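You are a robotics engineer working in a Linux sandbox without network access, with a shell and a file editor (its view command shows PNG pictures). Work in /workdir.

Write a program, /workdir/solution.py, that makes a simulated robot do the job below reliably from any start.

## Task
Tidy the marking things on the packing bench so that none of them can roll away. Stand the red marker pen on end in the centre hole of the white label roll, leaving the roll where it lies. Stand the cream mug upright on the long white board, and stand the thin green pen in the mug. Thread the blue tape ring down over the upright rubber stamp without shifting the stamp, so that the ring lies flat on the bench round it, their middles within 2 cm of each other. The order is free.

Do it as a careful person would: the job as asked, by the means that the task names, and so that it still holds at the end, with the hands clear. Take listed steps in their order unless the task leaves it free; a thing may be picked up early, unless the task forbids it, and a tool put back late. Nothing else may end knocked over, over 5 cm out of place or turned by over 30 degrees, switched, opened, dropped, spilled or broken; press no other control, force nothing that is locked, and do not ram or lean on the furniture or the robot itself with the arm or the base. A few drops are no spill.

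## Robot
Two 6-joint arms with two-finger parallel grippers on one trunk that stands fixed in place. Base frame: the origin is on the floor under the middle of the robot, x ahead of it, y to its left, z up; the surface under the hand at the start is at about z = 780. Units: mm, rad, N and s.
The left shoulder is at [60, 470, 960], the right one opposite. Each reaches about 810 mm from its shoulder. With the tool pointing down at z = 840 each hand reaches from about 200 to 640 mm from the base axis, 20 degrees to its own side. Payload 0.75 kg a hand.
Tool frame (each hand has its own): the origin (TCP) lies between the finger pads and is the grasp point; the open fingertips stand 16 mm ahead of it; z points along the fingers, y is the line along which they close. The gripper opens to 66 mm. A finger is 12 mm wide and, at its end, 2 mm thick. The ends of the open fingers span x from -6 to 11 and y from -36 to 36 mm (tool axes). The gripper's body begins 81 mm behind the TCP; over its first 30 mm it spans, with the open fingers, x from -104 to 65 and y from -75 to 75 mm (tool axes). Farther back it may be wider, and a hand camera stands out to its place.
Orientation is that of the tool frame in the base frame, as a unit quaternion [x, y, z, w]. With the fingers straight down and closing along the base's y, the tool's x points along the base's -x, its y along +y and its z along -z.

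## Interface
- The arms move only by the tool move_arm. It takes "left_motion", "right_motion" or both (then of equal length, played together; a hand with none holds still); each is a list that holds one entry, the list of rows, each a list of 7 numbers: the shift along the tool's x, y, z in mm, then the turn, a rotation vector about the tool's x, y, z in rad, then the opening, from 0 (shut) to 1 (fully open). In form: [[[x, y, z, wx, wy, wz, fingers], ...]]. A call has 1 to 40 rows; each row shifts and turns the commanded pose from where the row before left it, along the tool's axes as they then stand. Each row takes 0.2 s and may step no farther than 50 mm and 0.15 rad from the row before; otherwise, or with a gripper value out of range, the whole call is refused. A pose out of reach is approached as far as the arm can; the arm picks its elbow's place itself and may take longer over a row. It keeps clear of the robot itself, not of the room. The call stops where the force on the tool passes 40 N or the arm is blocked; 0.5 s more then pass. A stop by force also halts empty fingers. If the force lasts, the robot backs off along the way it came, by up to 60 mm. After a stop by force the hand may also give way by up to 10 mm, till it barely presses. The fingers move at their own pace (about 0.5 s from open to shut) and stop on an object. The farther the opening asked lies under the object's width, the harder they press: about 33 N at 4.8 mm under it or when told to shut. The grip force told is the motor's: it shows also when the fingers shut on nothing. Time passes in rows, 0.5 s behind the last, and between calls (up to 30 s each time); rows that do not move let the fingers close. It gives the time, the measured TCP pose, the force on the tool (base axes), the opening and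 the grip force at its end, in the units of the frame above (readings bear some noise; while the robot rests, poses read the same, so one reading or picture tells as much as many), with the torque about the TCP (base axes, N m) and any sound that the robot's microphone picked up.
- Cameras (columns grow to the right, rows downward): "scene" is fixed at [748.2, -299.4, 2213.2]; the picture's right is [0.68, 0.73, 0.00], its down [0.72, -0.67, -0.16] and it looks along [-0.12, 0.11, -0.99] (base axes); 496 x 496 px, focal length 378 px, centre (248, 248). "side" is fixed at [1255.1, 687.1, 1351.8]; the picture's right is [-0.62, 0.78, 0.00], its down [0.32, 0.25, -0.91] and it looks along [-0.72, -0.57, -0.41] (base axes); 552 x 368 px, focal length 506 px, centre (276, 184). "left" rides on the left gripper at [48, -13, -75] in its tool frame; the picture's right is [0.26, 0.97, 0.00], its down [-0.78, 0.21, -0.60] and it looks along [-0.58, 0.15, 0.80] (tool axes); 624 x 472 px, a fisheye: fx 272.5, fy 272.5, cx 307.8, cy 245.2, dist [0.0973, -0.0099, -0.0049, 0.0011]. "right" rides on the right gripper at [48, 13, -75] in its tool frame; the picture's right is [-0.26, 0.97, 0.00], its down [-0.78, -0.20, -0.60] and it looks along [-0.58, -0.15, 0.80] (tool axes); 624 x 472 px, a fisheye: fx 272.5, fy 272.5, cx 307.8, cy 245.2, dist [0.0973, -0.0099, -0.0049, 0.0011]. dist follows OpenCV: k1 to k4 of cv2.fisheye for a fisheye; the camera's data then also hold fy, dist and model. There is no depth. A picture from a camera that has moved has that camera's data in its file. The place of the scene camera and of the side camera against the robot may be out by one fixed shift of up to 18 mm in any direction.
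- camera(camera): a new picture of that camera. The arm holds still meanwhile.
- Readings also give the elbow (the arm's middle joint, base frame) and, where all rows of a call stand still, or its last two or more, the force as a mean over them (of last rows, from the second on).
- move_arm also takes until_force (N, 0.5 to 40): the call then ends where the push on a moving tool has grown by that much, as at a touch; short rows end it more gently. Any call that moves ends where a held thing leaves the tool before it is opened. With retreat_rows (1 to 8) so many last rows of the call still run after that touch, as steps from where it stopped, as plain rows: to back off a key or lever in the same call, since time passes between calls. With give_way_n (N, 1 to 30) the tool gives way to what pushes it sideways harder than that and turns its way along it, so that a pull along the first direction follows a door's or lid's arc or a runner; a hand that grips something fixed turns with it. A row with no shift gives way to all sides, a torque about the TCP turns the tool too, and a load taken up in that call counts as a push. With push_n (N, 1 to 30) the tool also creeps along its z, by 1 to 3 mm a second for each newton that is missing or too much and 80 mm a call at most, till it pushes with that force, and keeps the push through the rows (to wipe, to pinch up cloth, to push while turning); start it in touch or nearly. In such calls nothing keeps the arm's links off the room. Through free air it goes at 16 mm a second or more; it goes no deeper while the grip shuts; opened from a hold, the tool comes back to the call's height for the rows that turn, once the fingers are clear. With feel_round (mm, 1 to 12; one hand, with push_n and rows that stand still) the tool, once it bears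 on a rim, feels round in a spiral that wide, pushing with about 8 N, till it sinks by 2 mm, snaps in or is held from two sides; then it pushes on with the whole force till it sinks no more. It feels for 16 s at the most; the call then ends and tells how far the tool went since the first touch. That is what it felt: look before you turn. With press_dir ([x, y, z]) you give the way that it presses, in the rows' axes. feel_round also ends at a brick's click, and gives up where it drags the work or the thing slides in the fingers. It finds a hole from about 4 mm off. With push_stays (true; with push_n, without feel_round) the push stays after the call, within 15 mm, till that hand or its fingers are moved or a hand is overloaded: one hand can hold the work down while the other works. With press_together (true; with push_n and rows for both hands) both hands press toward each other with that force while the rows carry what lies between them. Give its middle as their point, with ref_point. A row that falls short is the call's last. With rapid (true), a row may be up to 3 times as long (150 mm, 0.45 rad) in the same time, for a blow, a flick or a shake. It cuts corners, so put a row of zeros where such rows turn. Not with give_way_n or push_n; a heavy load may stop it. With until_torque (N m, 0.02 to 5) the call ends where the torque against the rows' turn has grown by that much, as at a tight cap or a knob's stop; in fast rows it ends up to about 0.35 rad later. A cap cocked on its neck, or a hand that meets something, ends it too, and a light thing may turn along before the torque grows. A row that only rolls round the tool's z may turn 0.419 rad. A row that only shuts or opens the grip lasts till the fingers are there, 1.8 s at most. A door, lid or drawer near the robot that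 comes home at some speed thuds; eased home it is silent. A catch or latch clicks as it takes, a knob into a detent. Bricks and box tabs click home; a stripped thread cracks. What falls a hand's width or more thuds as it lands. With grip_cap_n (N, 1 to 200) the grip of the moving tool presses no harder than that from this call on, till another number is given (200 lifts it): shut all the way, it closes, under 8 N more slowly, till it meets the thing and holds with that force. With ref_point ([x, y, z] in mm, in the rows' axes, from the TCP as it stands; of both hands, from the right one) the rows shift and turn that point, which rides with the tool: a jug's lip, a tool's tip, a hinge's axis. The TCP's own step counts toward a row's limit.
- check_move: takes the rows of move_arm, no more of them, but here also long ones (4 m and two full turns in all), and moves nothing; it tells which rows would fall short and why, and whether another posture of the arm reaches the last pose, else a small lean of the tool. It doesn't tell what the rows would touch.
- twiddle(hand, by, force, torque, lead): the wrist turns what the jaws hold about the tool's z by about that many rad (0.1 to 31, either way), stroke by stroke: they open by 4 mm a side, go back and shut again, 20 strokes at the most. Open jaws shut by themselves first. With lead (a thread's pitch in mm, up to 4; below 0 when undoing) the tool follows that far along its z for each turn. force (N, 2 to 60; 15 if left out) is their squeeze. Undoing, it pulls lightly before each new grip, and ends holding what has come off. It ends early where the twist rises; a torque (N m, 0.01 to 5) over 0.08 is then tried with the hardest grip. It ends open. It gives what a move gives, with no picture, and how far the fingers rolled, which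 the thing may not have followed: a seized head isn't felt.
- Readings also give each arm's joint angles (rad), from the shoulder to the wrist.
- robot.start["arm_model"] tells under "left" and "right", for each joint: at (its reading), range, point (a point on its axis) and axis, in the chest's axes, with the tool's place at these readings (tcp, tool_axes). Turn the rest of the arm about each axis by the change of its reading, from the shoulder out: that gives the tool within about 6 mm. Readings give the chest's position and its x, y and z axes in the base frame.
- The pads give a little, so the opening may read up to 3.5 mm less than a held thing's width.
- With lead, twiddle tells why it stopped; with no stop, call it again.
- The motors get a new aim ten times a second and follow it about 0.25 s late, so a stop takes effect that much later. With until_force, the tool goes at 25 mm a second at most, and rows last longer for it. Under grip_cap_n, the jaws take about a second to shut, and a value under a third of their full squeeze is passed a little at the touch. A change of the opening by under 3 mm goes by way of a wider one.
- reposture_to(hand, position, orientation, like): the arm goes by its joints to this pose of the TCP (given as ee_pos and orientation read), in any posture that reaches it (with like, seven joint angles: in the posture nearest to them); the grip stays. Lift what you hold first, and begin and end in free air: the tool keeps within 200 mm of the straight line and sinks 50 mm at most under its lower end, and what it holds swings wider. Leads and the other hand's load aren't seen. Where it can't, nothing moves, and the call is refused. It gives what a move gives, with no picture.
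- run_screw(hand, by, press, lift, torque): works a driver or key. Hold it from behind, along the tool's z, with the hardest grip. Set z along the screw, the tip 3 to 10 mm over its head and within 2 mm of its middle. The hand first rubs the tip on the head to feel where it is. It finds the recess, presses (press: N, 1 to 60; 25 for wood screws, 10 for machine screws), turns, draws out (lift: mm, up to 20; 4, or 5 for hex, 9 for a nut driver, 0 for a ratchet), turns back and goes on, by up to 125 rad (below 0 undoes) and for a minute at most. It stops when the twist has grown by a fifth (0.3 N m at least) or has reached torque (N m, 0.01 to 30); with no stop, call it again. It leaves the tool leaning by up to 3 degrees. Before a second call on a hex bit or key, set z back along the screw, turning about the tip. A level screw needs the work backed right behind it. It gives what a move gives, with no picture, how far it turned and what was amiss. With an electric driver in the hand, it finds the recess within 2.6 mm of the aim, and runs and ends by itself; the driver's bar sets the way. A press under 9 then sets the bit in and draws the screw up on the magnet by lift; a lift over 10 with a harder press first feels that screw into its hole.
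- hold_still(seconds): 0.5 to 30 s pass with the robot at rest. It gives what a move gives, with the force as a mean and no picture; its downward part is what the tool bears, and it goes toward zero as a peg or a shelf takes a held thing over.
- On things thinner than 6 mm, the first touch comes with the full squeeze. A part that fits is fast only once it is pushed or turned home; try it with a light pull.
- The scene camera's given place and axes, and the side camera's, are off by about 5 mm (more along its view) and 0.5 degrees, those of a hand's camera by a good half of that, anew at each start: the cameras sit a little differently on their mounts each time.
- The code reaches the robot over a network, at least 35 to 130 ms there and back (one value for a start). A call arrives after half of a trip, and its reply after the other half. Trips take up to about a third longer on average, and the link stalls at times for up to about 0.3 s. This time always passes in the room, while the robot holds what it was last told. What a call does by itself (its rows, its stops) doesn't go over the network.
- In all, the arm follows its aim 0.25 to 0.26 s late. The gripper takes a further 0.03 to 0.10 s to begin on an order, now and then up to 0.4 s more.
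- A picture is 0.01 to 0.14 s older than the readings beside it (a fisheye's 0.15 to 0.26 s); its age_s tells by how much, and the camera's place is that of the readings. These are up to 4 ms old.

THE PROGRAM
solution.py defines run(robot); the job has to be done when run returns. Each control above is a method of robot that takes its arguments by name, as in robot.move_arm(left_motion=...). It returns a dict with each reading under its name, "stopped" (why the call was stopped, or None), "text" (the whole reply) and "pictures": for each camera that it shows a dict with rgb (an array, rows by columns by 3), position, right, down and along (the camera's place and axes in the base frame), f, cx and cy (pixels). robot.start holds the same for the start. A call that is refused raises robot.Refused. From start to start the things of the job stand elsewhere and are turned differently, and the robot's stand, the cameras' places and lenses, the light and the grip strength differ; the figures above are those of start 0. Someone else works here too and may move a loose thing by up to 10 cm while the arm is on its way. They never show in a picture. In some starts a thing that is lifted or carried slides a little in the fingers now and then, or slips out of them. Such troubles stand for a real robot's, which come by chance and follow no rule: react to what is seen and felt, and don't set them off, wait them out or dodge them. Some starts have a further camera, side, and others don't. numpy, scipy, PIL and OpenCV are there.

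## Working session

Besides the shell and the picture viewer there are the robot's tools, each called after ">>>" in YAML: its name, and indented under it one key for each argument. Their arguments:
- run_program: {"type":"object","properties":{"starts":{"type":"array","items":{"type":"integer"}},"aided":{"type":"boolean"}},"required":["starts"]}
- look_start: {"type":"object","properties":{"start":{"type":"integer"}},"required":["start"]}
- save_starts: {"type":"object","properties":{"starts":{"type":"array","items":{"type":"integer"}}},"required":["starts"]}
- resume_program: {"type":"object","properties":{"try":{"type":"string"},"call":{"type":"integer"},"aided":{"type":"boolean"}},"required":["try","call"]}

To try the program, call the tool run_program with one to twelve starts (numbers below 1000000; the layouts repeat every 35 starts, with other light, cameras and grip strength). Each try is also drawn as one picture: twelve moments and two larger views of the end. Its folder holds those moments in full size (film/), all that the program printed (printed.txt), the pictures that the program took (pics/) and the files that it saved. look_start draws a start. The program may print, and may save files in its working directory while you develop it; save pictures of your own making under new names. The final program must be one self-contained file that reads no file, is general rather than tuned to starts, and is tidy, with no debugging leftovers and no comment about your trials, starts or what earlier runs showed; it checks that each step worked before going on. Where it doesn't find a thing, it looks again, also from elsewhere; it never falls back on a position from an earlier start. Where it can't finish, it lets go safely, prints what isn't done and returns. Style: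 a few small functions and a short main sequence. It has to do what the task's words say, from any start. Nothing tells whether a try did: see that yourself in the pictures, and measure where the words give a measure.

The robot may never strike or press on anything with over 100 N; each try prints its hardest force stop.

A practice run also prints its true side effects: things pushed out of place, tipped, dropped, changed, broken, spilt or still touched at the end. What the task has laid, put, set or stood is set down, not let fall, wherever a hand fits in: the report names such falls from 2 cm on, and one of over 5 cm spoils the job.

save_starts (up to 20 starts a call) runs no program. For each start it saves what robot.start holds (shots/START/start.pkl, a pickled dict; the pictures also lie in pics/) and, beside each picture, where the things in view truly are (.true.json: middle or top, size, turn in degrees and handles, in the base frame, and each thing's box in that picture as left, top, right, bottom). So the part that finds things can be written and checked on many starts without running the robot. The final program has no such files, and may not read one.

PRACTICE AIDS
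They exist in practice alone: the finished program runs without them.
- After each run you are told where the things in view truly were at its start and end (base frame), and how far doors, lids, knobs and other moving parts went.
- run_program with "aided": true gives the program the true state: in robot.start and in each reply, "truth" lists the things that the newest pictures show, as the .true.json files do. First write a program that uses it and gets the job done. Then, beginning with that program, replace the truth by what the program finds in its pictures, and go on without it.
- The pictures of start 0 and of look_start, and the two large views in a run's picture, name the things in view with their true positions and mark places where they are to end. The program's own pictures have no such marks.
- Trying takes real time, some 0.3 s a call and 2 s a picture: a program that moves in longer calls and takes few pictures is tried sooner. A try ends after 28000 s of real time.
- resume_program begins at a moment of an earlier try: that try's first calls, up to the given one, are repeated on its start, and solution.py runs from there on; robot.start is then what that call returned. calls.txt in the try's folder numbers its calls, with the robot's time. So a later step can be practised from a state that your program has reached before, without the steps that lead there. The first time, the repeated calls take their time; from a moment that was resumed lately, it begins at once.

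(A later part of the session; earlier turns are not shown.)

>>> run_program:
  starts: [105,106,107,108,109,110,111,112]
  aided: true

```text
start 105: the program ran to its end; ended at 429 s after 172 calls; force stops 0; side effects: mug tipped; mug was dropped, not set down; picture: runs/029_start105/film.png
truly, at the start (base frame, mm): marker pen middle [236.0, 150.0, 789.0], turned -104.0 degrees; large label roll middle [361.0, 46.0, 801.0], turned -70.0 degrees; mug middle [480.0, 424.0, 827.0], turned 81.0 degrees; stop board middle [730.0, 118.0, 788.0], turned -66.0 degrees; pen middle [313.0, -84.0, 785.0], turned -54.0 degrees; masking tape middle [435.0, -300.0, 792.0], turned -25.0 degrees; packing bench top top [550.0, -440.0, 780.0], turned -90.0 degrees; rubber stamp middle [441.0, -140.0, 819.0], turned -90.0 degrees; backing paper strip middle [485.0, 0.0, 780.0], its own corners [[457.0, 82.0, 780.0], [484.0, -86.0, 781.0], [513.0, -82.0, 781.0], [487.0, 86.0, 780.0]], 100% lying open
truly, at the end (base frame, mm): marker pen middle [236.0, 150.0, 789.0], turned -104.0 degrees; large label roll middle [361.0, 46.0, 801.0], turned -70.0 degrees; mug middle [605.0, 231.0, 811.0], turned 1.0 degrees; stop board middle [730.0, 118.0, 788.0], turned -66.0 degrees; pen middle [313.0, -84.0, 785.0], turned -54.0 degrees; masking tape middle [435.0, -300.0, 792.0], turned -25.0 degrees; packing bench top top [550.0, -440.0, 780.0], turned -90.0 degrees
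truly, parts that move: bulb box flap turns from 0 (shut) to 150 (open) degrees: 0 at the start, 0 to 0 on the way, 0 at the end; bulb box flap turns from 0 (shut) to 150 (open) degrees: 0 at the start, 0 to 0 on the way, 0 at the end
#25 FORCED mug 0.86 [600. 133. 931.] (array([605., 231., 811.]), 88)
#25 stand the mug on the board: the left arm dropped
#59 stand the mug on the board: the mug is nowhere to be seen
#87 stand the mug on the board: the mug is nowhere to be seen
#115 stand the mug on the board: the mug is nowhere to be seen
#143 stand the mug on the board: the mug is nowhere to be seen
#171 stand the mug on the board: the mug is nowhere to be seen
#171 Not done: stand the mug on the board
#171 Not done: stand the pen in the mug
picks  mug mug mug mug mug mug mug

start 106: the program ran to its end; ended at 455 s after 149 calls; force stops 0; side effects: mug tipped; mug was dropped, not set down; mug was let fall 5 cm into its place; picture: runs/029_start106/film.png
truly, at the start (base frame, mm): marker pen middle [402.0, 356.0, 789.0], turned 124.0 degrees; large label roll middle [410.0, 200.0, 801.0], turned -90.0 degrees; mug middle [368.0, 479.0, 827.0], turned 9.0 degrees; stop board middle [799.0, 294.0, 788.0], turned 98.0 degrees; pen middle [323.0, 134.0, 785.0], turned 77.0 degrees; masking tape middle [298.0, -229.0, 792.0], turned -165.0 degrees; packing bench top top [550.0, -290.0, 780.0], turned -90.0 degrees; rubber stamp middle [489.0, -20.0, 819.0], turned -90.0 degrees; backing paper strip middle [485.0, 150.0, 780.0], its own corners [[457.0, 232.0, 780.0], [484.0, 64.0, 781.0], [513.0, 68.0, 781.0], [487.0, 236.0, 780.0]], 100% lying open
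truly, at the end (base frame, mm): marker pen middle [402.0, 356.0, 789.0], turned 124.0 degrees; large label roll middle [410.0, 200.0, 801.0], turned -90.0 degrees; mug middle [548.0, 246.0, 811.0], turned -64.0 degrees; stop board middle [799.0, 294.0, 788.0], turned 98.0 degrees; pen middle [323.0, 134.0, 785.0], turned 77.0 degrees; masking tape middle [298.0, -229.0, 792.0], turned -165.0 degrees; packing bench top top [550.0, -290.0, 780.0], turned -90.0 degrees; paper scrap middle [469.0, -668.0, 780.0], turned -90.0 degrees
truly, parts that move: bulb box flap turns from 0 (shut) to 150 (open) degrees: 0 at the start, 0 to 0 on the way, 0 at the end; bulb box flap turns from 0 (shut) to 150 (open) degrees: 0 at the start, 0 to 0 on the way, 0 at the end
#16 FORCED mug 0.85 [639. 320. 925.] (array([548., 246., 811.]), 89)
#16 stand the mug on the board: the left arm dropped
#49 stand the mug on the board: the mug is nowhere to be seen
#104 stand the mug on the board: the mug is nowhere to be seen
#120 stand the mug on the board: neither arm has a way to move the mug
#137 stand the mug on the board: neither arm has a way to move the mug
#148 stand the mug on the board: neither arm has a way to move the mug
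#148 Not done: stand the mug on the board
#148 Not done: stand the pen in the mug
picks  mug mug mug mug mug mug

start 107: the program ran to its end; ended at 489 s after 180 calls; force stops 0; side effects: none; picture: runs/029_start107/film.png
truly, at the start (base frame, mm): marker pen middle [327.0, 142.0, 789.0], turned 166.0 degrees; large label roll middle [410.0, 50.0, 801.0], turned -90.0 degrees; mug middle [281.0, 295.0, 827.0], turned 121.0 degrees; stop board middle [714.0, 101.0, 789.0], turned 157.0 degrees; pen middle [279.0, 21.0, 785.0], turned -161.0 degrees; masking tape middle [256.0, -171.0, 792.0], turned -146.0 degrees; packing bench top top [550.0, -440.0, 780.0], turned -90.0 degrees; rubber stamp middle [429.0, -149.0, 819.0], turned -90.0 degrees; backing paper strip middle [485.0, 0.0, 780.0], its own corners [[457.0, 82.0, 780.0], [484.0, -86.0, 781.0], [513.0, -82.0, 781.0], [487.0, 86.0, 780.0]], 100% lying open
truly, at the end (base frame, mm): marker pen middle [327.0, 142.0, 789.0], turned 166.0 degrees; large label roll middle [410.0, 50.0, 801.0], turned -90.0 degrees; mug middle [723.0, 182.0, 845.0], turned -150.0 degrees; stop board middle [714.0, 101.0, 789.0], turned 157.0 degrees; pen middle [508.0, 54.0, 785.0], turned -138.0 degrees; masking tape middle [256.0, -171.0, 792.0], turned -146.0 degrees; packing bench top top [550.0, -440.0, 780.0], turned -90.0 degrees; paper scrap middle [469.0, -818.0, 780.0], turned -90.0 degrees
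truly, parts that move: bulb box flap turns from 0 (shut) to 150 (open) degrees: 0 at the start, 0 to 0 on the way, 0 at the end; bulb box flap turns from 0 (shut) to 150 (open) degrees: 0 at the start, 0 to 0 on the way, 0 at the end; bulb box flap turns from 0 (shut) to 150 (open) degrees: 0 at the start, 0 to 0 on the way, 0 at the end
#23 FORCED mug 0.54 [569. 193. 913.] (array([469., 191., 827.]), 0)
#23 stand the mug on the board: the left arm dropped
#61 FORCED pen 0.43 [561. 112. 924.] (array([508.,  54., 785.]), 178)
#61 stand the pen in the mug: the left arm dropped
#68 stand the pen in the mug: neither arm has a way to move the pen
#95 stand the pen in the mug: the mug is nowhere to be seen
#123 stand the pen in the mug: the mug is nowhere to be seen
#151 stand the pen in the mug: the mug is nowhere to be seen
#179 stand the pen in the mug: the mug is nowhere to be seen
#179 Not done: stand the pen in the mug
picks  mug mug mug pen pen pen pen pen pen

start 108: the program ran to its end; ended at 523 s after 181 calls; force stops 0; side effects: none; picture: runs/029_start108/film.png
truly, at the start (base frame, mm): marker pen middle [334.0, 136.0, 789.0], turned -110.0 degrees; large label roll middle [442.0, 84.0, 801.0], turned 5.0 degrees; mug middle [369.0, 343.0, 827.0], turned -108.0 degrees; stop board middle [721.0, 248.0, 789.0], turned 94.0 degrees; pen middle [417.0, -36.0, 785.0], turned 10.0 degrees; masking tape middle [302.0, -150.0, 792.0], turned 95.0 degrees; packing bench top top [600.0, -390.0, 780.0], turned -90.0 degrees; rubber stamp middle [493.0, -172.0, 819.0], turned -90.0 degrees; backing paper strip middle [535.0, 50.0, 780.0], its own corners [[507.0, 132.0, 780.0], [534.0, -36.0, 781.0], [563.0, -32.0, 781.0], [537.0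, 136.0, 780.0]], 100% lying open
truly, at the end (base frame, mm): marker pen middle [334.0, 136.0, 789.0], turned -110.0 degrees; large label roll middle [442.0, 84.0, 801.0], turned 5.0 degrees; mug middle [513.0, 279.0, 841.0], turned -56.0 degrees; stop board middle [721.0, 248.0, 789.0], turned 94.0 degrees; pen middle [417.0, -36.0, 785.0], turned 10.0 degrees; masking tape middle [302.0, -150.0, 792.0], turned 95.0 degrees; packing bench top top [600.0, -390.0, 780.0], turned -90.0 degrees; paper scrap middle [519.0, -768.0, 780.0], turned -90.0 degrees
#20 FORCED mug 0.65 [513. 271. 913.] (array([513., 279., 841.]), 27)
#20 stand the mug on the board: the left arm dropped
#76 stand the mug on the board: neither arm has a way to move the mug
#87 stand the mug on the board: neither arm has a way to move the mug
#98 stand the mug on the board: neither arm has a way to move the mug
#152 stand the mug on the board: the mug is nowhere to be seen
#180 stand the mug on the board: the mug is nowhere to be seen
#180 Not done: stand the mug on the board
#180 Not done: stand the pen in the mug
picks  mug mug mug mug mug mug

start 109: the program ran to its end; ended at 414 s after 168 calls; force stops 0; side effects: mug tipped; mug was dropped, not set down; mug was let fall 6 cm into its place; picture: runs/029_start109/film.png
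truly, at the start (base frame, mm): marker pen middle [288.0, 378.0, 789.0], turned -151.0 degrees; large label roll middle [319.0, 168.0, 801.0], turned -84.0 degrees; mug middle [455.0, 453.0, 827.0], turned 107.0 degrees; stop board middle [790.0, 286.0, 788.0], turned -98.0 degrees; pen middle [263.0, -4.0, 785.0], turned -58.0 degrees; masking tape middle [252.0, -217.0, 792.0], turned -22.0 degrees; packing bench top top [550.0, -290.0, 780.0], turned -90.0 degrees; paper scrap middle [469.0, -668.0, 780.0], turned -90.0 degrees
truly, at the end (base frame, mm): marker pen middle [288.0, 378.0, 789.0], turned -151.0 degrees; large label roll middle [319.0, 168.0, 801.0], turned -84.0 degrees; mug middle [547.0, 420.0, 811.0], turned 60.0 degrees; stop board middle [790.0, 286.0, 788.0], turned -98.0 degrees; pen middle [263.0, -4.0, 785.0], turned -58.0 degrees; masking tape middle [252.0, -217.0, 792.0], turned -22.0 degrees; packing bench top top [550.0, -290.0, 780.0], turned -90.0 degrees; paper scrap middle [469.0, -668.0, 780.0], turned -90.0 degrees
truly, parts that move: bulb box flap turns from 0 (shut) to 150 (open) degrees: 0 at the start, 0 to 0 on the way, 0 at the end
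#16 FORCED mug 0.73 [612. 339. 937.] (array([547., 420., 811.]), 89)
#16 stand the mug on the board: the left arm dropped
#49 stand the mug on the board: the mug is nowhere to be seen
#77 stand the mug on the board: the mug is nowhere to be seen
#105 stand the mug on the board: the mug is nowhere to be seen
#139 stand the mug on the board: the mug is nowhere to be seen
#167 stand the mug on the board: the mug is nowhere to be seen
#167 Not done: stand the mug on the board
#167 Not done: stand the pen in the mug
picks  mug mug mug mug mug mug

start 110: the program ran to its end; ended at 982 s after 169 calls; force stops 0; side effects: none; picture: runs/029_start110/film.png
truly, at the start (base frame, mm): marker pen middle [253.0, 153.0, 789.0], turned 110.0 degrees; large label roll middle [366.0, 84.0, 801.0], turned -74.0 degrees; mug middle [329.0, 400.0, 827.0], turned -153.0 degrees; stop board middle [743.0, 168.0, 789.0], turned -167.0 degrees; pen middle [295.0, -26.0, 785.0], turned -3.0 degrees; masking tape middle [371.0, -296.0, 792.0], turned -25.0 degrees; packing bench top top [550.0, -390.0, 780.0], turned -90.0 degrees; backing paper strip middle [485.0, 50.0, 780.0], its own corners [[457.0, 132.0, 780.0], [484.0, -36.0, 781.0], [513.0, -32.0, 781.0], [487.0, 136.0, 780.0]], 100% lying open; rubber stamp middle [542.0, -123.0, 819.0], turned -90.0 degrees
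truly, at the end (base frame, mm): marker pen middle [253.0, 153.0, 789.0], turned 110.0 degrees; large label roll middle [366.0, 84.0, 801.0], turned -74.0 degrees; mug middle [713.0, 260.0, 845.0], turned -77.0 degrees; stop board middle [743.0, 168.0, 789.0], turned -167.0 degrees; pen middle [474.0, 23.0, 785.0], turned 50.0 degrees; masking tape middle [371.0, -296.0, 792.0], turned -25.0 degrees; packing bench top top [550.0, -390.0, 780.0], turned -90.0 degrees
truly, parts that move: bulb box flap turns from 0 (shut) to 150 (open) degrees: 0 at the start, 0 to 0 on the way, 0 at the end; bulb box flap turns from 0 (shut) to 150 (open) degrees: 0 at the start, 0 to 0 on the way, 0 at the end; bulb box flap turns from 0 (shut) to 150 (open) degrees: 0 at the start, 0 to 0 on the way, 0 at the end; bulb box flap turns from 0 (shut) to 150 (open) degrees: 0 at the start, 0 to 0 on the way, 0 at the end
#16 FORCED mug 0.89 [658. 262. 912.] (array([671., 295., 845.]), 0)
#16 stand the mug on the board: the left arm dropped
#55 FORCED pen 0.55 [527.  66. 936.] (array([474.,  23., 785.]), 18)
#55 stand the pen in the mug: the left arm dropped
#84 stand the pen in the mug: the hand gets no hold of the pen
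#106 stand the pen in the mug: the hand gets no hold of the pen
#126 stand the pen in the mug: the hand gets no hold of the pen
#146 stand the pen in the mug: the hand gets no hold of the pen
#168 stand the pen in the mug: the hand gets no hold of the pen
#168 Not done: stand the pen in the mug
picks  mug mug pen pen pen pen pen pen pen pen pen pen pen pen pen pen pen pen pen pen pen pen pen

start 111: the program ran to its end; ended at 184 s after 85 calls; force stops 0; side effects: none; picture: runs/029_start111/film.png
truly, at the start (base frame, mm): marker pen middle [350.0, 209.0, 789.0], turned 42.0 degrees; large label roll middle [410.0, 100.0, 801.0], turned -90.0 degrees; mug middle [476.0, 348.0, 827.0], turned -90.0 degrees; stop board middle [770.0, 193.0, 789.0], turned -69.0 degrees; pen middle [325.0, 25.0, 785.0], turned -83.0 degrees; masking tape middle [286.0, -245.0, 792.0], turned -78.0 degrees; packing bench top top [550.0, -390.0, 780.0], turned -90.0 degrees; rubber stamp middle [269.0, -61.0, 819.0], turned -90.0 degrees; backing paper strip middle [485.0, 50.0, 780.0], its own corners [[457.0, 132.0, 780.0], [484.0, -36.0, 781.0], [513.0, -32.0, 781.0], [487.0, 136.0, 780.0]], 100% lying open
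truly, at the end (base frame, mm): marker pen middle [350.0, 209.0, 789.0], turned 42.0 degrees; large label roll middle [410.0, 100.0, 801.0], turned -90.0 degrees; mug middle [651.0, 140.0, 844.0], turned -112.0 degrees; stop board middle [770.0, 193.0, 789.0], turned -69.0 degrees; pen middle [638.0, 158.0, 868.0], turned -9.0 degrees; masking tape middle [286.0, -245.0, 792.0], turned -78.0 degrees; packing bench top top [550.0, -390.0, 780.0], turned -90.0 degrees
truly, parts that move: bulb box flap turns from 0 (shut) to 150 (open) degrees: 0 at the start, 0 to 0 on the way, 0 at the end; bulb box flap turns from 0 (shut) to 150 (open) degrees: 0 at the start, 0 to 0 on the way, 0 at the end; bulb box flap turns from 0 (shut) to 150 (open) degrees: 0 at the start, 0 to 0 on the way, 0 at the end; bulb box flap turns from 0 (shut) to 150 (open) degrees: 0 at the start, 0 to 0 on the way, 0 at the end; bulb box flap turns from 0 (shut) to 150 (open) degrees: 0 at the start, 0 to 0 on the way, 0 at the end
#15 FORCED mug 0.56 [581. 229. 923.] (array([595., 288., 828.]), 2)
#15 stand the mug on the board: the left arm dropped
#52 FORCED pen 0.73 [590. 123. 980.] (array([517., 162., 786.]), 90)
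#52 stand the pen in the mug: the left arm dropped
picks  mug mug pen pen

start 112: the program ran to its end; ended at 443 s after 168 calls; force stops 0; side effects: mug tipped; mug was dropped, not set down; mug was let fall 5 cm into its place; picture: runs/029_start112/film.png
truly, at the start (base frame, mm): marker pen middle [384.0, 307.0, 789.0], turned 178.0 degrees; large label roll middle [457.0, 123.0, 801.0], turned -180.0 degrees; mug middle [531.0, 475.0, 827.0], turned 164.0 degrees; stop board middle [773.0, 209.0, 789.0], turned 11.0 degrees; pen middle [337.0, 59.0, 785.0], turned -46.0 degrees; masking tape middle [362.0, -267.0, 792.0], turned 99.0 degrees; packing bench top top [600.0, -340.0, 780.0], turned -90.0 degrees; rubber stamp middle [356.0, -54.0, 819.0], turned -90.0 degrees; backing paper strip middle [535.0, 100.0, 780.0], its own corners [[507.0, 182.0, 780.0], [534.0, 14.0, 781.0], [563.0, 18.0, 781.0], [537.0, 186.0, 780.0]], 100% lying open
truly, at the end (base frame, mm): marker pen middle [384.0, 307.0, 789.0], turned 178.0 degrees; large label roll middle [457.0, 123.0, 801.0], turned -180.0 degrees; mug middle [608.0, 480.0, 812.0], turned -149.0 degrees; stop board middle [773.0, 209.0, 789.0], turned 11.0 degrees; pen middle [337.0, 59.0, 785.0], turned -46.0 degrees; masking tape middle [362.0, -267.0, 792.0], turned 99.0 degrees; packing bench top top [600.0, -340.0, 780.0], turned -90.0 degrees; paper scrap middle [519.0, -718.0, 780.0], turned -90.0 degrees
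truly, parts that move: bulb box flap turns from 0 (shut) to 150 (open) degrees: 0 at the start, 0 to 0 on the way, 0 at the end
#16 FORCED mug 0.65 [669. 330. 926.] (array([608., 480., 812.]), 89)
#16 stand the mug on the board: the left arm dropped
#55 stand the mug on the board: the mug is nowhere to be seen
#83 stand the mug on the board: the mug is nowhere to be seen
#111 stand the mug on the board: the mug is nowhere to be seen
#139 stand the mug on the board: the mug is nowhere to be seen
#167 stand the mug on the board: the mug is nowhere to be seen
#167 Not done: stand the mug on the board
#167 Not done: stand the pen in the mug
picks  mug mug mug mug mug mug
```

```bash
cd /workdir && wc -l src/*.py && cat build.sh && cat src/a_geom.py src/b_shapes.py
```

```text
  128 src/a_geom.py
  177 src/b_shapes.py
  180 src/c_view.py
  183 src/d_map.py
   99 src/e_arm.py
  145 src/f_plan.py
  122 src/g_cell.py
  227 src/h_work.py
 1261 total
#!/bin/bash
cd /workdir; cat src/[a-z]_*.py > solution.py; [ "$1" = final ] || cat dev/tail.py >> solution.py; python3 -c "import ast;ast.parse(open('/workdir/solution.py').read())"; wc -l solution.py
"""Tidy the packing bench: mug on the board, pen in the mug, tape round the stamp, marker in the roll.

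The things are found by fitting their outlines to the pictures. One Kalman filter holds their poses
together with the errors of the arms and cameras, so that every look also calibrates the robot.
Poses are 4 x 4 matrices; lengths are in mm and angles in rad.
"""
import copy
from collections import namedtuple
from contextlib import suppress

import cv2
import numpy as np
from numpy.linalg import inv, norm
from scipy.ndimage import maximum_filter1d, uniform_filter1d
from scipy.spatial.transform import Rotation

BENCH_Z = 780.0
X, Y, Z = np.eye(3)


class Trouble(Exception):
    """A step did not work out."""


# ---------------------------------------------------------------- geometry

def unit(v):
    return v / (norm(v, axis=-1, keepdims=True) + 1e-12)


def dot(a, b):
    return np.sum(a * b, axis=-1)


def ramp(value, zero, one):
    return np.clip((value - zero) / (one - zero), 0, 1)


def frame(position=(0, 0, 0), axes=np.eye(3)):
    """A pose, or a stack of poses, from positions and rotation matrices."""
    position = np.asarray(position, float)
    pose = np.zeros(np.broadcast_shapes(position.shape[:-1], axes.shape[:-2]) + (4, 4))
    pose[..., :3, :3], pose[..., :3, 3], pose[..., 3, 3] = axes, position, 1
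    return pose


def turn(axis, angle):
    vectors = np.asarray(angle, float)[..., None] * axis
    return frame(axes=Rotation.from_rotvec(vectors.reshape(-1, 3)).as_matrix().reshape(vectors.shape + (3,)))


def twist(step):
    return frame(step[..., :3], Rotation.from_rotvec(step[..., 3:6]).as_matrix())


def step_between(a, b):
    """The shift and rotation vector that lead from pose a to pose b, in the axes of a."""
    change = inv(a) @ b
    return np.r_[change[:3, 3], Rotation.from_matrix(change[:3, :3]).as_rotvec()]


def apart(a, b):
    """How far two poses are apart, counting a turn by the way that it makes at 50 mm."""
    return norm(step_between(a, b) * [1, 1, 1, 50, 50, 50])


def apply(pose, points):
    return np.atleast_2d(points) @ np.swapaxes(pose[..., :3, :3], -1, -2) + pose[..., None, :3, 3]


def raised(pose, height):
    return frame(np.multiply.outer(height, Z)) @ pose


def around(count):
    return np.arange(count) * 2 * np.pi / count


def circle(radius, z, count):
    return np.c_[radius * np.cos(around(count)), radius * np.sin(around(count)), np.full(count, z)]


def grid(*values):
    return np.stack(np.meshgrid(*values, indexing="ij"), -1).reshape(-1, len(values)).astype(float)


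# ---------------------------------------------------------------- the arm's build

UPPER_ARM, FOREARM, WRIST_TO_TCP, ELBOW_OFFSET = 305.85, 300.0, 199.8, 0.1958
# The joints' working ranges, which leave out a straight elbow and a straight wrist.
JOINT_LOW = np.array([-1.6, -1.2, 0.5, -3.0, 0.17, -3.0])
JOINT_HIGH = np.array([1.6, 1.2, 2.8, 3.0, 2.15, 3.0])
FULL_REACH = (UPPER_ARM + FOREARM) * np.cos((JOINT_LOW[2] - ELBOW_OFFSET) / 2)
FULL_OPENING = 66.0
FINGERS_DOWN = turn(Y, np.pi)
# Cross-sections of a finger from tip to root: z, then the span in x and in y (counted from its pad).
FINGER = np.array([[15, -1.5, 7.5, 0.5, 2.5], [-43, -23, 22.5, 5.7, 23], [-53, -27, 29, 7.5, 27],
                   [-61, -24, 20, 8.5, 27], [-81, -24, 20, 8.5, 27]], float)


def forward(shoulder, q):
    """The tool's pose at the joint angles q, and how far each joint lifts the TCP per rad."""
    base, upper, fore, roll, pitch, spin = turn(np.array([Z, Y, Y, Z, Y, Z]), q + [0, ELBOW_OFFSET, q[1], 0, 0, 0])
    elbow = shoulder + (base @ upper)[:3, 2] * UPPER_ARM
    wrist = frame(elbow) @ base @ fore @ frame(Z * FOREARM) @ roll
    tool = wrist @ pitch @ spin @ frame(Z * WRIST_TO_TCP)
    axes = [Z, base[:3, 1], base[:3, 1], wrist[:3, 2], wrist[:3, 1], tool[:3, 2]]
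    pivots = [shoulder, shoulder, elbow] + 3 * [wrist[:3, 3]]
    return tool, np.cross(axes, tool[:3, 3] - pivots)[:, 2]


def inverse(shoulder, pose):
    """The joint angles, elbow up, for a pose or a stack of poses; out of reach the arm is stretched towards it."""
    wrist = pose[..., :3, 3] - pose[..., :3, 2] * WRIST_TO_TCP - shoulder
    span = np.clip(norm(wrist, axis=-1), 50, FULL_REACH)
    swing, slope = np.arctan2(wrist[..., 1], wrist[..., 0]), np.arccos(unit(wrist)[..., 2])
    upper = slope - np.arccos((UPPER_ARM ** 2 + span ** 2 - FOREARM ** 2) / (2 * UPPER_ARM * span)) - ELBOW_OFFSET
    fore = slope + np.arccos((FOREARM ** 2 + span ** 2 - UPPER_ARM ** 2) / (2 * FOREARM * span))
    rest = turn(Y, -np.nan_to_num(fore)) @ turn(Z, -swing) @ pose
    return np.stack([swing, upper, fore - upper, np.arctan2(rest[..., 1, 2], rest[..., 0, 2]),
                     np.arccos(np.clip(rest[..., 2, 2], -1, 1)), np.arctan2(rest[..., 2, 1], -rest[..., 2, 0])], -1)


def finger_corners(sections, width, side):
    return np.array([[(x, side * (y + width / 2), z) for x in (x0, x1) for y in (y0, y1)]
                     for z, x0, x1, y0, y1 in sections])


# ---------------------------------------------------------------- the things' shapes

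# Colour weights that give a higher value inside an edge than outside it, and whether that holds only against the bench.
LIGHT, RED, BLUE, GREY = np.array([[1, -0.2, 0, 1], [0.8, -0.8, 0, 1], [0, -1, 1, 1], [1.0, -0.5, -0.8, 1]])
OLIVE, BROWN, DARK = np.array([[0.9, 0.6, -1.5, 1], [0.8, 0, -0.8, 0], [-0.5, -0.5, 0, 0]])
FINGER_LINES = [((-2.5, 0.1, 11.5), (-12, 2.7, -14), (-1, -1, 0)), ((7.6, 3.5, 12), (13.5, 12.5, -14), (1, 1, 0)),
                ((0, 0, 14.4), (6, 0, 14.6), (0, -1, 0))]


def edge(points, tangents, outward, colour):
    """Rows of edge points: position, tangent, outward direction and colour weights."""
    return np.hstack([*np.broadcast_arrays(points, tangents, outward), np.tile(colour, (len(points), 1))])


def ring(radius, z, colour, count=48):
    spokes = circle(1, 0, count)
    return edge(circle(radius, z, count), np.cross(Z, spokes), spokes, colour)


def rim(eye, radius, z, up, colour, count=48, rounding=0.0):
    """The part of a cylinder's upper (up = 1) or lower (up = -1) edge that lies on its outline."""
    rows = ring(radius, z, colour, count)
    on_outline = (dot(rows[:, 6:9], eye - rows[:, :3]) > 0) != (up * (eye[2] - z) > 0)
    rows[:, 8] = up
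    normals = unit(np.cross(rows[:, 3:6], eye - rows[:, :3]))
    rows[:, :3] += rounding * (normals * np.sign(dot(normals, rows[:, 6:9]))[:, None] - rows[:, 6:9])
    return rows[on_outline]


def band(eye, radius, z, up, colour):
    """The visible part of a change of colour round a rod."""
    rows = ring(radius, z, colour, 20)
    facing = dot(rows[:, 6:9], unit(eye - rows[:, :3])) > 0.3
    rows[:, 6:9] = up * Z
    return rows[facing]


def mouth(eye, radius, z):
    """The inner edge of an open cylinder; from low down only its near side stands out."""
    rows = ring(radius, z, DARK, 24)
    return rows[(eye[2] > 2 * z) | (eye[2] > z + 20) & (dot(rows[:, 6:9], eye - rows[:, :3]) > 0)]


def flanks(eye, line, radius, colour):
    """Both sides of a round bar that follows a line of points."""
    tangents = unit(np.gradient(line, axis=0))
    to_eye = eye - line - tangents * dot(eye - line, tangents)[:, None]
    lean = np.minimum(radius / (norm(to_eye, axis=1, keepdims=True) + 1e-9), 1)
    sides = [unit(to_eye) * lean + side * np.cross(tangents, unit(to_eye)) * np.sqrt(1 - lean ** 2) for side in (1, -1)]
    return np.vstack([edge(line + radius * out, tangents, out, colour)[lean[:, 0] < 0.8] for out in sides])


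def shaft(eye, radius, low, high, colour):
    return flanks(eye, np.linspace(low * Z, high * Z, 2 + int(high - low) // 5), radius, colour)


def dome(eye, radius, z, colour):
    """The outline of the upper part of a ball."""
    towards, lean = unit(eye - z * Z), radius / norm(eye - z * Z)
    across = unit(np.cross(towards, Z + 1e-3 * X))
    spokes = circle(1, 0, 32) @ [across, np.cross(towards, across), towards]
    normals = spokes * np.sqrt(max(1 - lean ** 2, 0)) + towards * lean
    return edge(z * Z + radius * normals, np.cross(towards, spokes), normals, colour)[normals[:, 2] > -0.3]


def block(eye, half_x, half_y, low, high, colour):
    """The level edges of a box that lie on its outline."""
    rows = []
    for out, depth, length in ((X, half_x, half_y), (-X, half_x, half_y), (Y, half_y, half_x), (-Y, half_y, half_x)):
        tangent, (z, up) = np.cross(Z, out), (low, -Z) if out @ eye > depth else (high, Z)
        line = np.linspace(-0.85, 0.85, int(2 * length ** 0.5))[:, None] * length * tangent
        rows.append(edge(out * depth + z * Z + line, tangent, out + up, colour))
    return np.vstack(rows)


def drum(eye, radius, low, high, colour):
    return np.vstack([rim(eye, radius, low, -1, colour), rim(eye, radius, high, 1, colour),
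                      shaft(eye, radius, low + 4, high - 4, colour)])


def finger_edges(width):
    """The straight edges that outline both fingers near their tips."""
    rows = []
    for start, end, out in FINGER_LINES:
        for side in ([1, 1, 1], [1, -1, 1]):
            line = (np.linspace(start, end, 10) + Y * width / 2) * side
            rows.append(edge(line, unit(line[1] - line[0]), np.multiply(out, side), DARK))
    return np.vstack(rows)


def tube(inner, outer, low, high):
    """A solid round the z axis, as the function that gives the signed distance of points from it."""
    def distance(p):
        radius = np.hypot(p[..., 0], p[..., 1])
        across = np.maximum(radius - outer, inner - radius) if inner else radius - outer
        return beyond(across, np.maximum(low - p[..., 2], p[..., 2] - high))
    return distance


def box(low, high):
    return lambda p: beyond(*(np.maximum(low[i] - p[..., i], p[..., i] - high[i]) for i in range(3)))


def handle(p):
    """The signed distance of points from the mug's handle."""
    from_loop = 31 * (np.hypot((p[..., 0] - 39) / 33, (p[..., 2] - 54) / 29) - 1)
    return beyond(np.hypot(from_loop, p[..., 1]) - 5.5, 39 - p[..., 0])


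def beyond(*gaps):
    return np.sqrt(sum(np.maximum(gap, 0) ** 2 for gap in gaps)) + np.minimum(np.maximum.reduce(gaps), 0)


def halo(radius, low, high):
    """Points just outside the outline of a standing cylinder that is seen from its +x side."""
    points = circle(radius, high, 12)
    points[points[:, 0] > 1, 2] = low
    return points


# outline: eye position -> edge rows. solids: for clearance and for what hides what.
# colours: (colour, points on the thing) for the search. border: points that show the bench, with x towards the eye.
# rest: how it lies on the bench. turns: in how many headings it is sought. symmetry: its order about z.
# berth: at this distance from the first of its coloured points there is mostly bench.
Shape = namedtuple("Shape", "outline solids colours border rest turns symmetry berth")
HANDLE = np.array([[39 + 33 * np.cos(a), 0, 54 + 29 * np.sin(a)] for a in np.linspace(-1.2, 1.2, 13)])
SHAPES = {
    "tape": Shape(
        lambda eye: [drum(eye, 56, 0, 25, BLUE), ring(41.1, 25, BROWN), ring(37.8, 25, DARK, 24)],
        [tube(38, 56, 0, 25)], [("blue", circle(49, 25, 16))], halo(66, 0, 25), frame(), 24, 72, 45),
    "roll": Shape(
        lambda eye: [drum(eye, 43.1, 0, 42.3, LIGHT), ring(14.4, 42.3, BROWN, 24), ring(12.2, 42.3, DARK, 24)],
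        [tube(12.4, 43, 0, 42)], [("pale", circle(31, 42, 12)), ("shade", [[0, 0, 42]])],
        halo(53, 0, 42), frame(), 1, 72, 75),
    "stamp": Shape(
        lambda eye: [dome(eye, 16, 61.3, LIGHT), block(eye, 30.9, 15.2, 4.3, 16, LIGHT)],
        [box((-31, -16, 0), (31, 16, 18)), tube(0, 10, 18, 48), lambda p: norm(p - 61.3 * Z, axis=-1) - 16],
        [("wood", [[0, 0, 62], [0, 0, 35]]), ("wood", grid([-23, 0, 23], [-7, 7], [15]))],
        np.r_[halo(42, 0, 62), grid([0], [-36, 36], [62])], frame(), 12, 2, 55),
    "marker": Shape(
        lambda eye: [shaft(eye, 8.6, -55, 17, LIGHT), shaft(eye, 8.9, 26, 60, RED), shaft(eye, 8.5, -66, -60, RED),
                     rim(eye, 8.2, -67.5, -1, RED, 20), rim(eye, 6, 67.5, 1, RED, 10),
                     band(eye, 8.6, -58.7, 1, RED), band(eye, 8.6, 19.7, -1, DARK)],
        [tube(0, 9, -67.5, 67.5)],
        [("red", grid([0], [0], [45, 32, 58])), ("pale", grid([0], [0], [-48, -35, -20, -5, 10]))],
        np.r_[grid([0], [-17, 17], [-55, -25, 5, 35, 60]), grid([0], [0], [-82, 82])],
        frame(8.8 * Z) @ turn(Y, np.pi / 2), 72, 1, 30),
    "mug": Shape(
        lambda eye: [rim(eye, 39, 0, -1, LIGHT, rounding=4), shaft(eye, 39, 8, 90, LIGHT), rim(eye, 39, 95, 1, LIGHT, rounding=1.8),
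                     mouth(eye, 35.3, 95), flanks(eye, HANDLE, 5.5, LIGHT)],
        [tube(35, 39, 0, 95), tube(0, 39, 0, 7), handle],
        [("cream", np.r_[circle(36, 94, 12), HANDLE[3:12]]), ("thing", np.r_[circle(22, 94, 4), circle(28, 10, 8)])],
        halo(50, 0, 95), frame(), 6, 1, 100),
    "board": Shape(
        lambda eye: [block(eye, 70.8, 185.3, 0, 15.5, LIGHT)],
        [box((-71, -186, 0), (71, 186, 16))], [("pale", grid([0, -55, 55], [0, -170, -85, 85, 170], [16]))],
        np.r_[grid([-92, 92], np.linspace(-170, 170, 7), [8]), grid([-50, 0, 50], [-208, 208], [8])], frame(), 48, 2, 170),
    "pen": Shape(
        lambda eye: [shaft(eye, 4.9, -57, 17, OLIVE), shaft(eye, 1.8, -68, -64, GREY), rim(eye, 1.6, -70.3, -1, GREY, 8),
                     band(eye, 4.8, 20, -1, DARK), shaft(eye, 4.6, 23, 48, GREY), shaft(eye, 3.0, 57, 58, GREY)],
        [tube(0, 5.5, -71, 71)],
        [("black", grid([0], [0], [38, 27, 49])), ("olive", grid([0], [0], [-55, -44, -33, -22, -2, 7, 16]))],
        np.r_[grid([0], [-14, 14], [-55, -30, -5, 20, 45]), grid([0], [0], [-84, 84])],
        frame(5 * Z) @ turn(Y, np.pi / 2), 72, 1, 18),
}


def distance_to(name, pose, points):
    local = apply(inv(pose), points)
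    return np.minimum.reduce([solid(local) for solid in SHAPES[name].solids])


def hull(name):
    """Points that span a thing."""
    return np.vstack(SHAPES[name].outline(np.array([-300, 0, -300])) + SHAPES[name].outline(np.array([300, 0, 300])))[:, :3]
```

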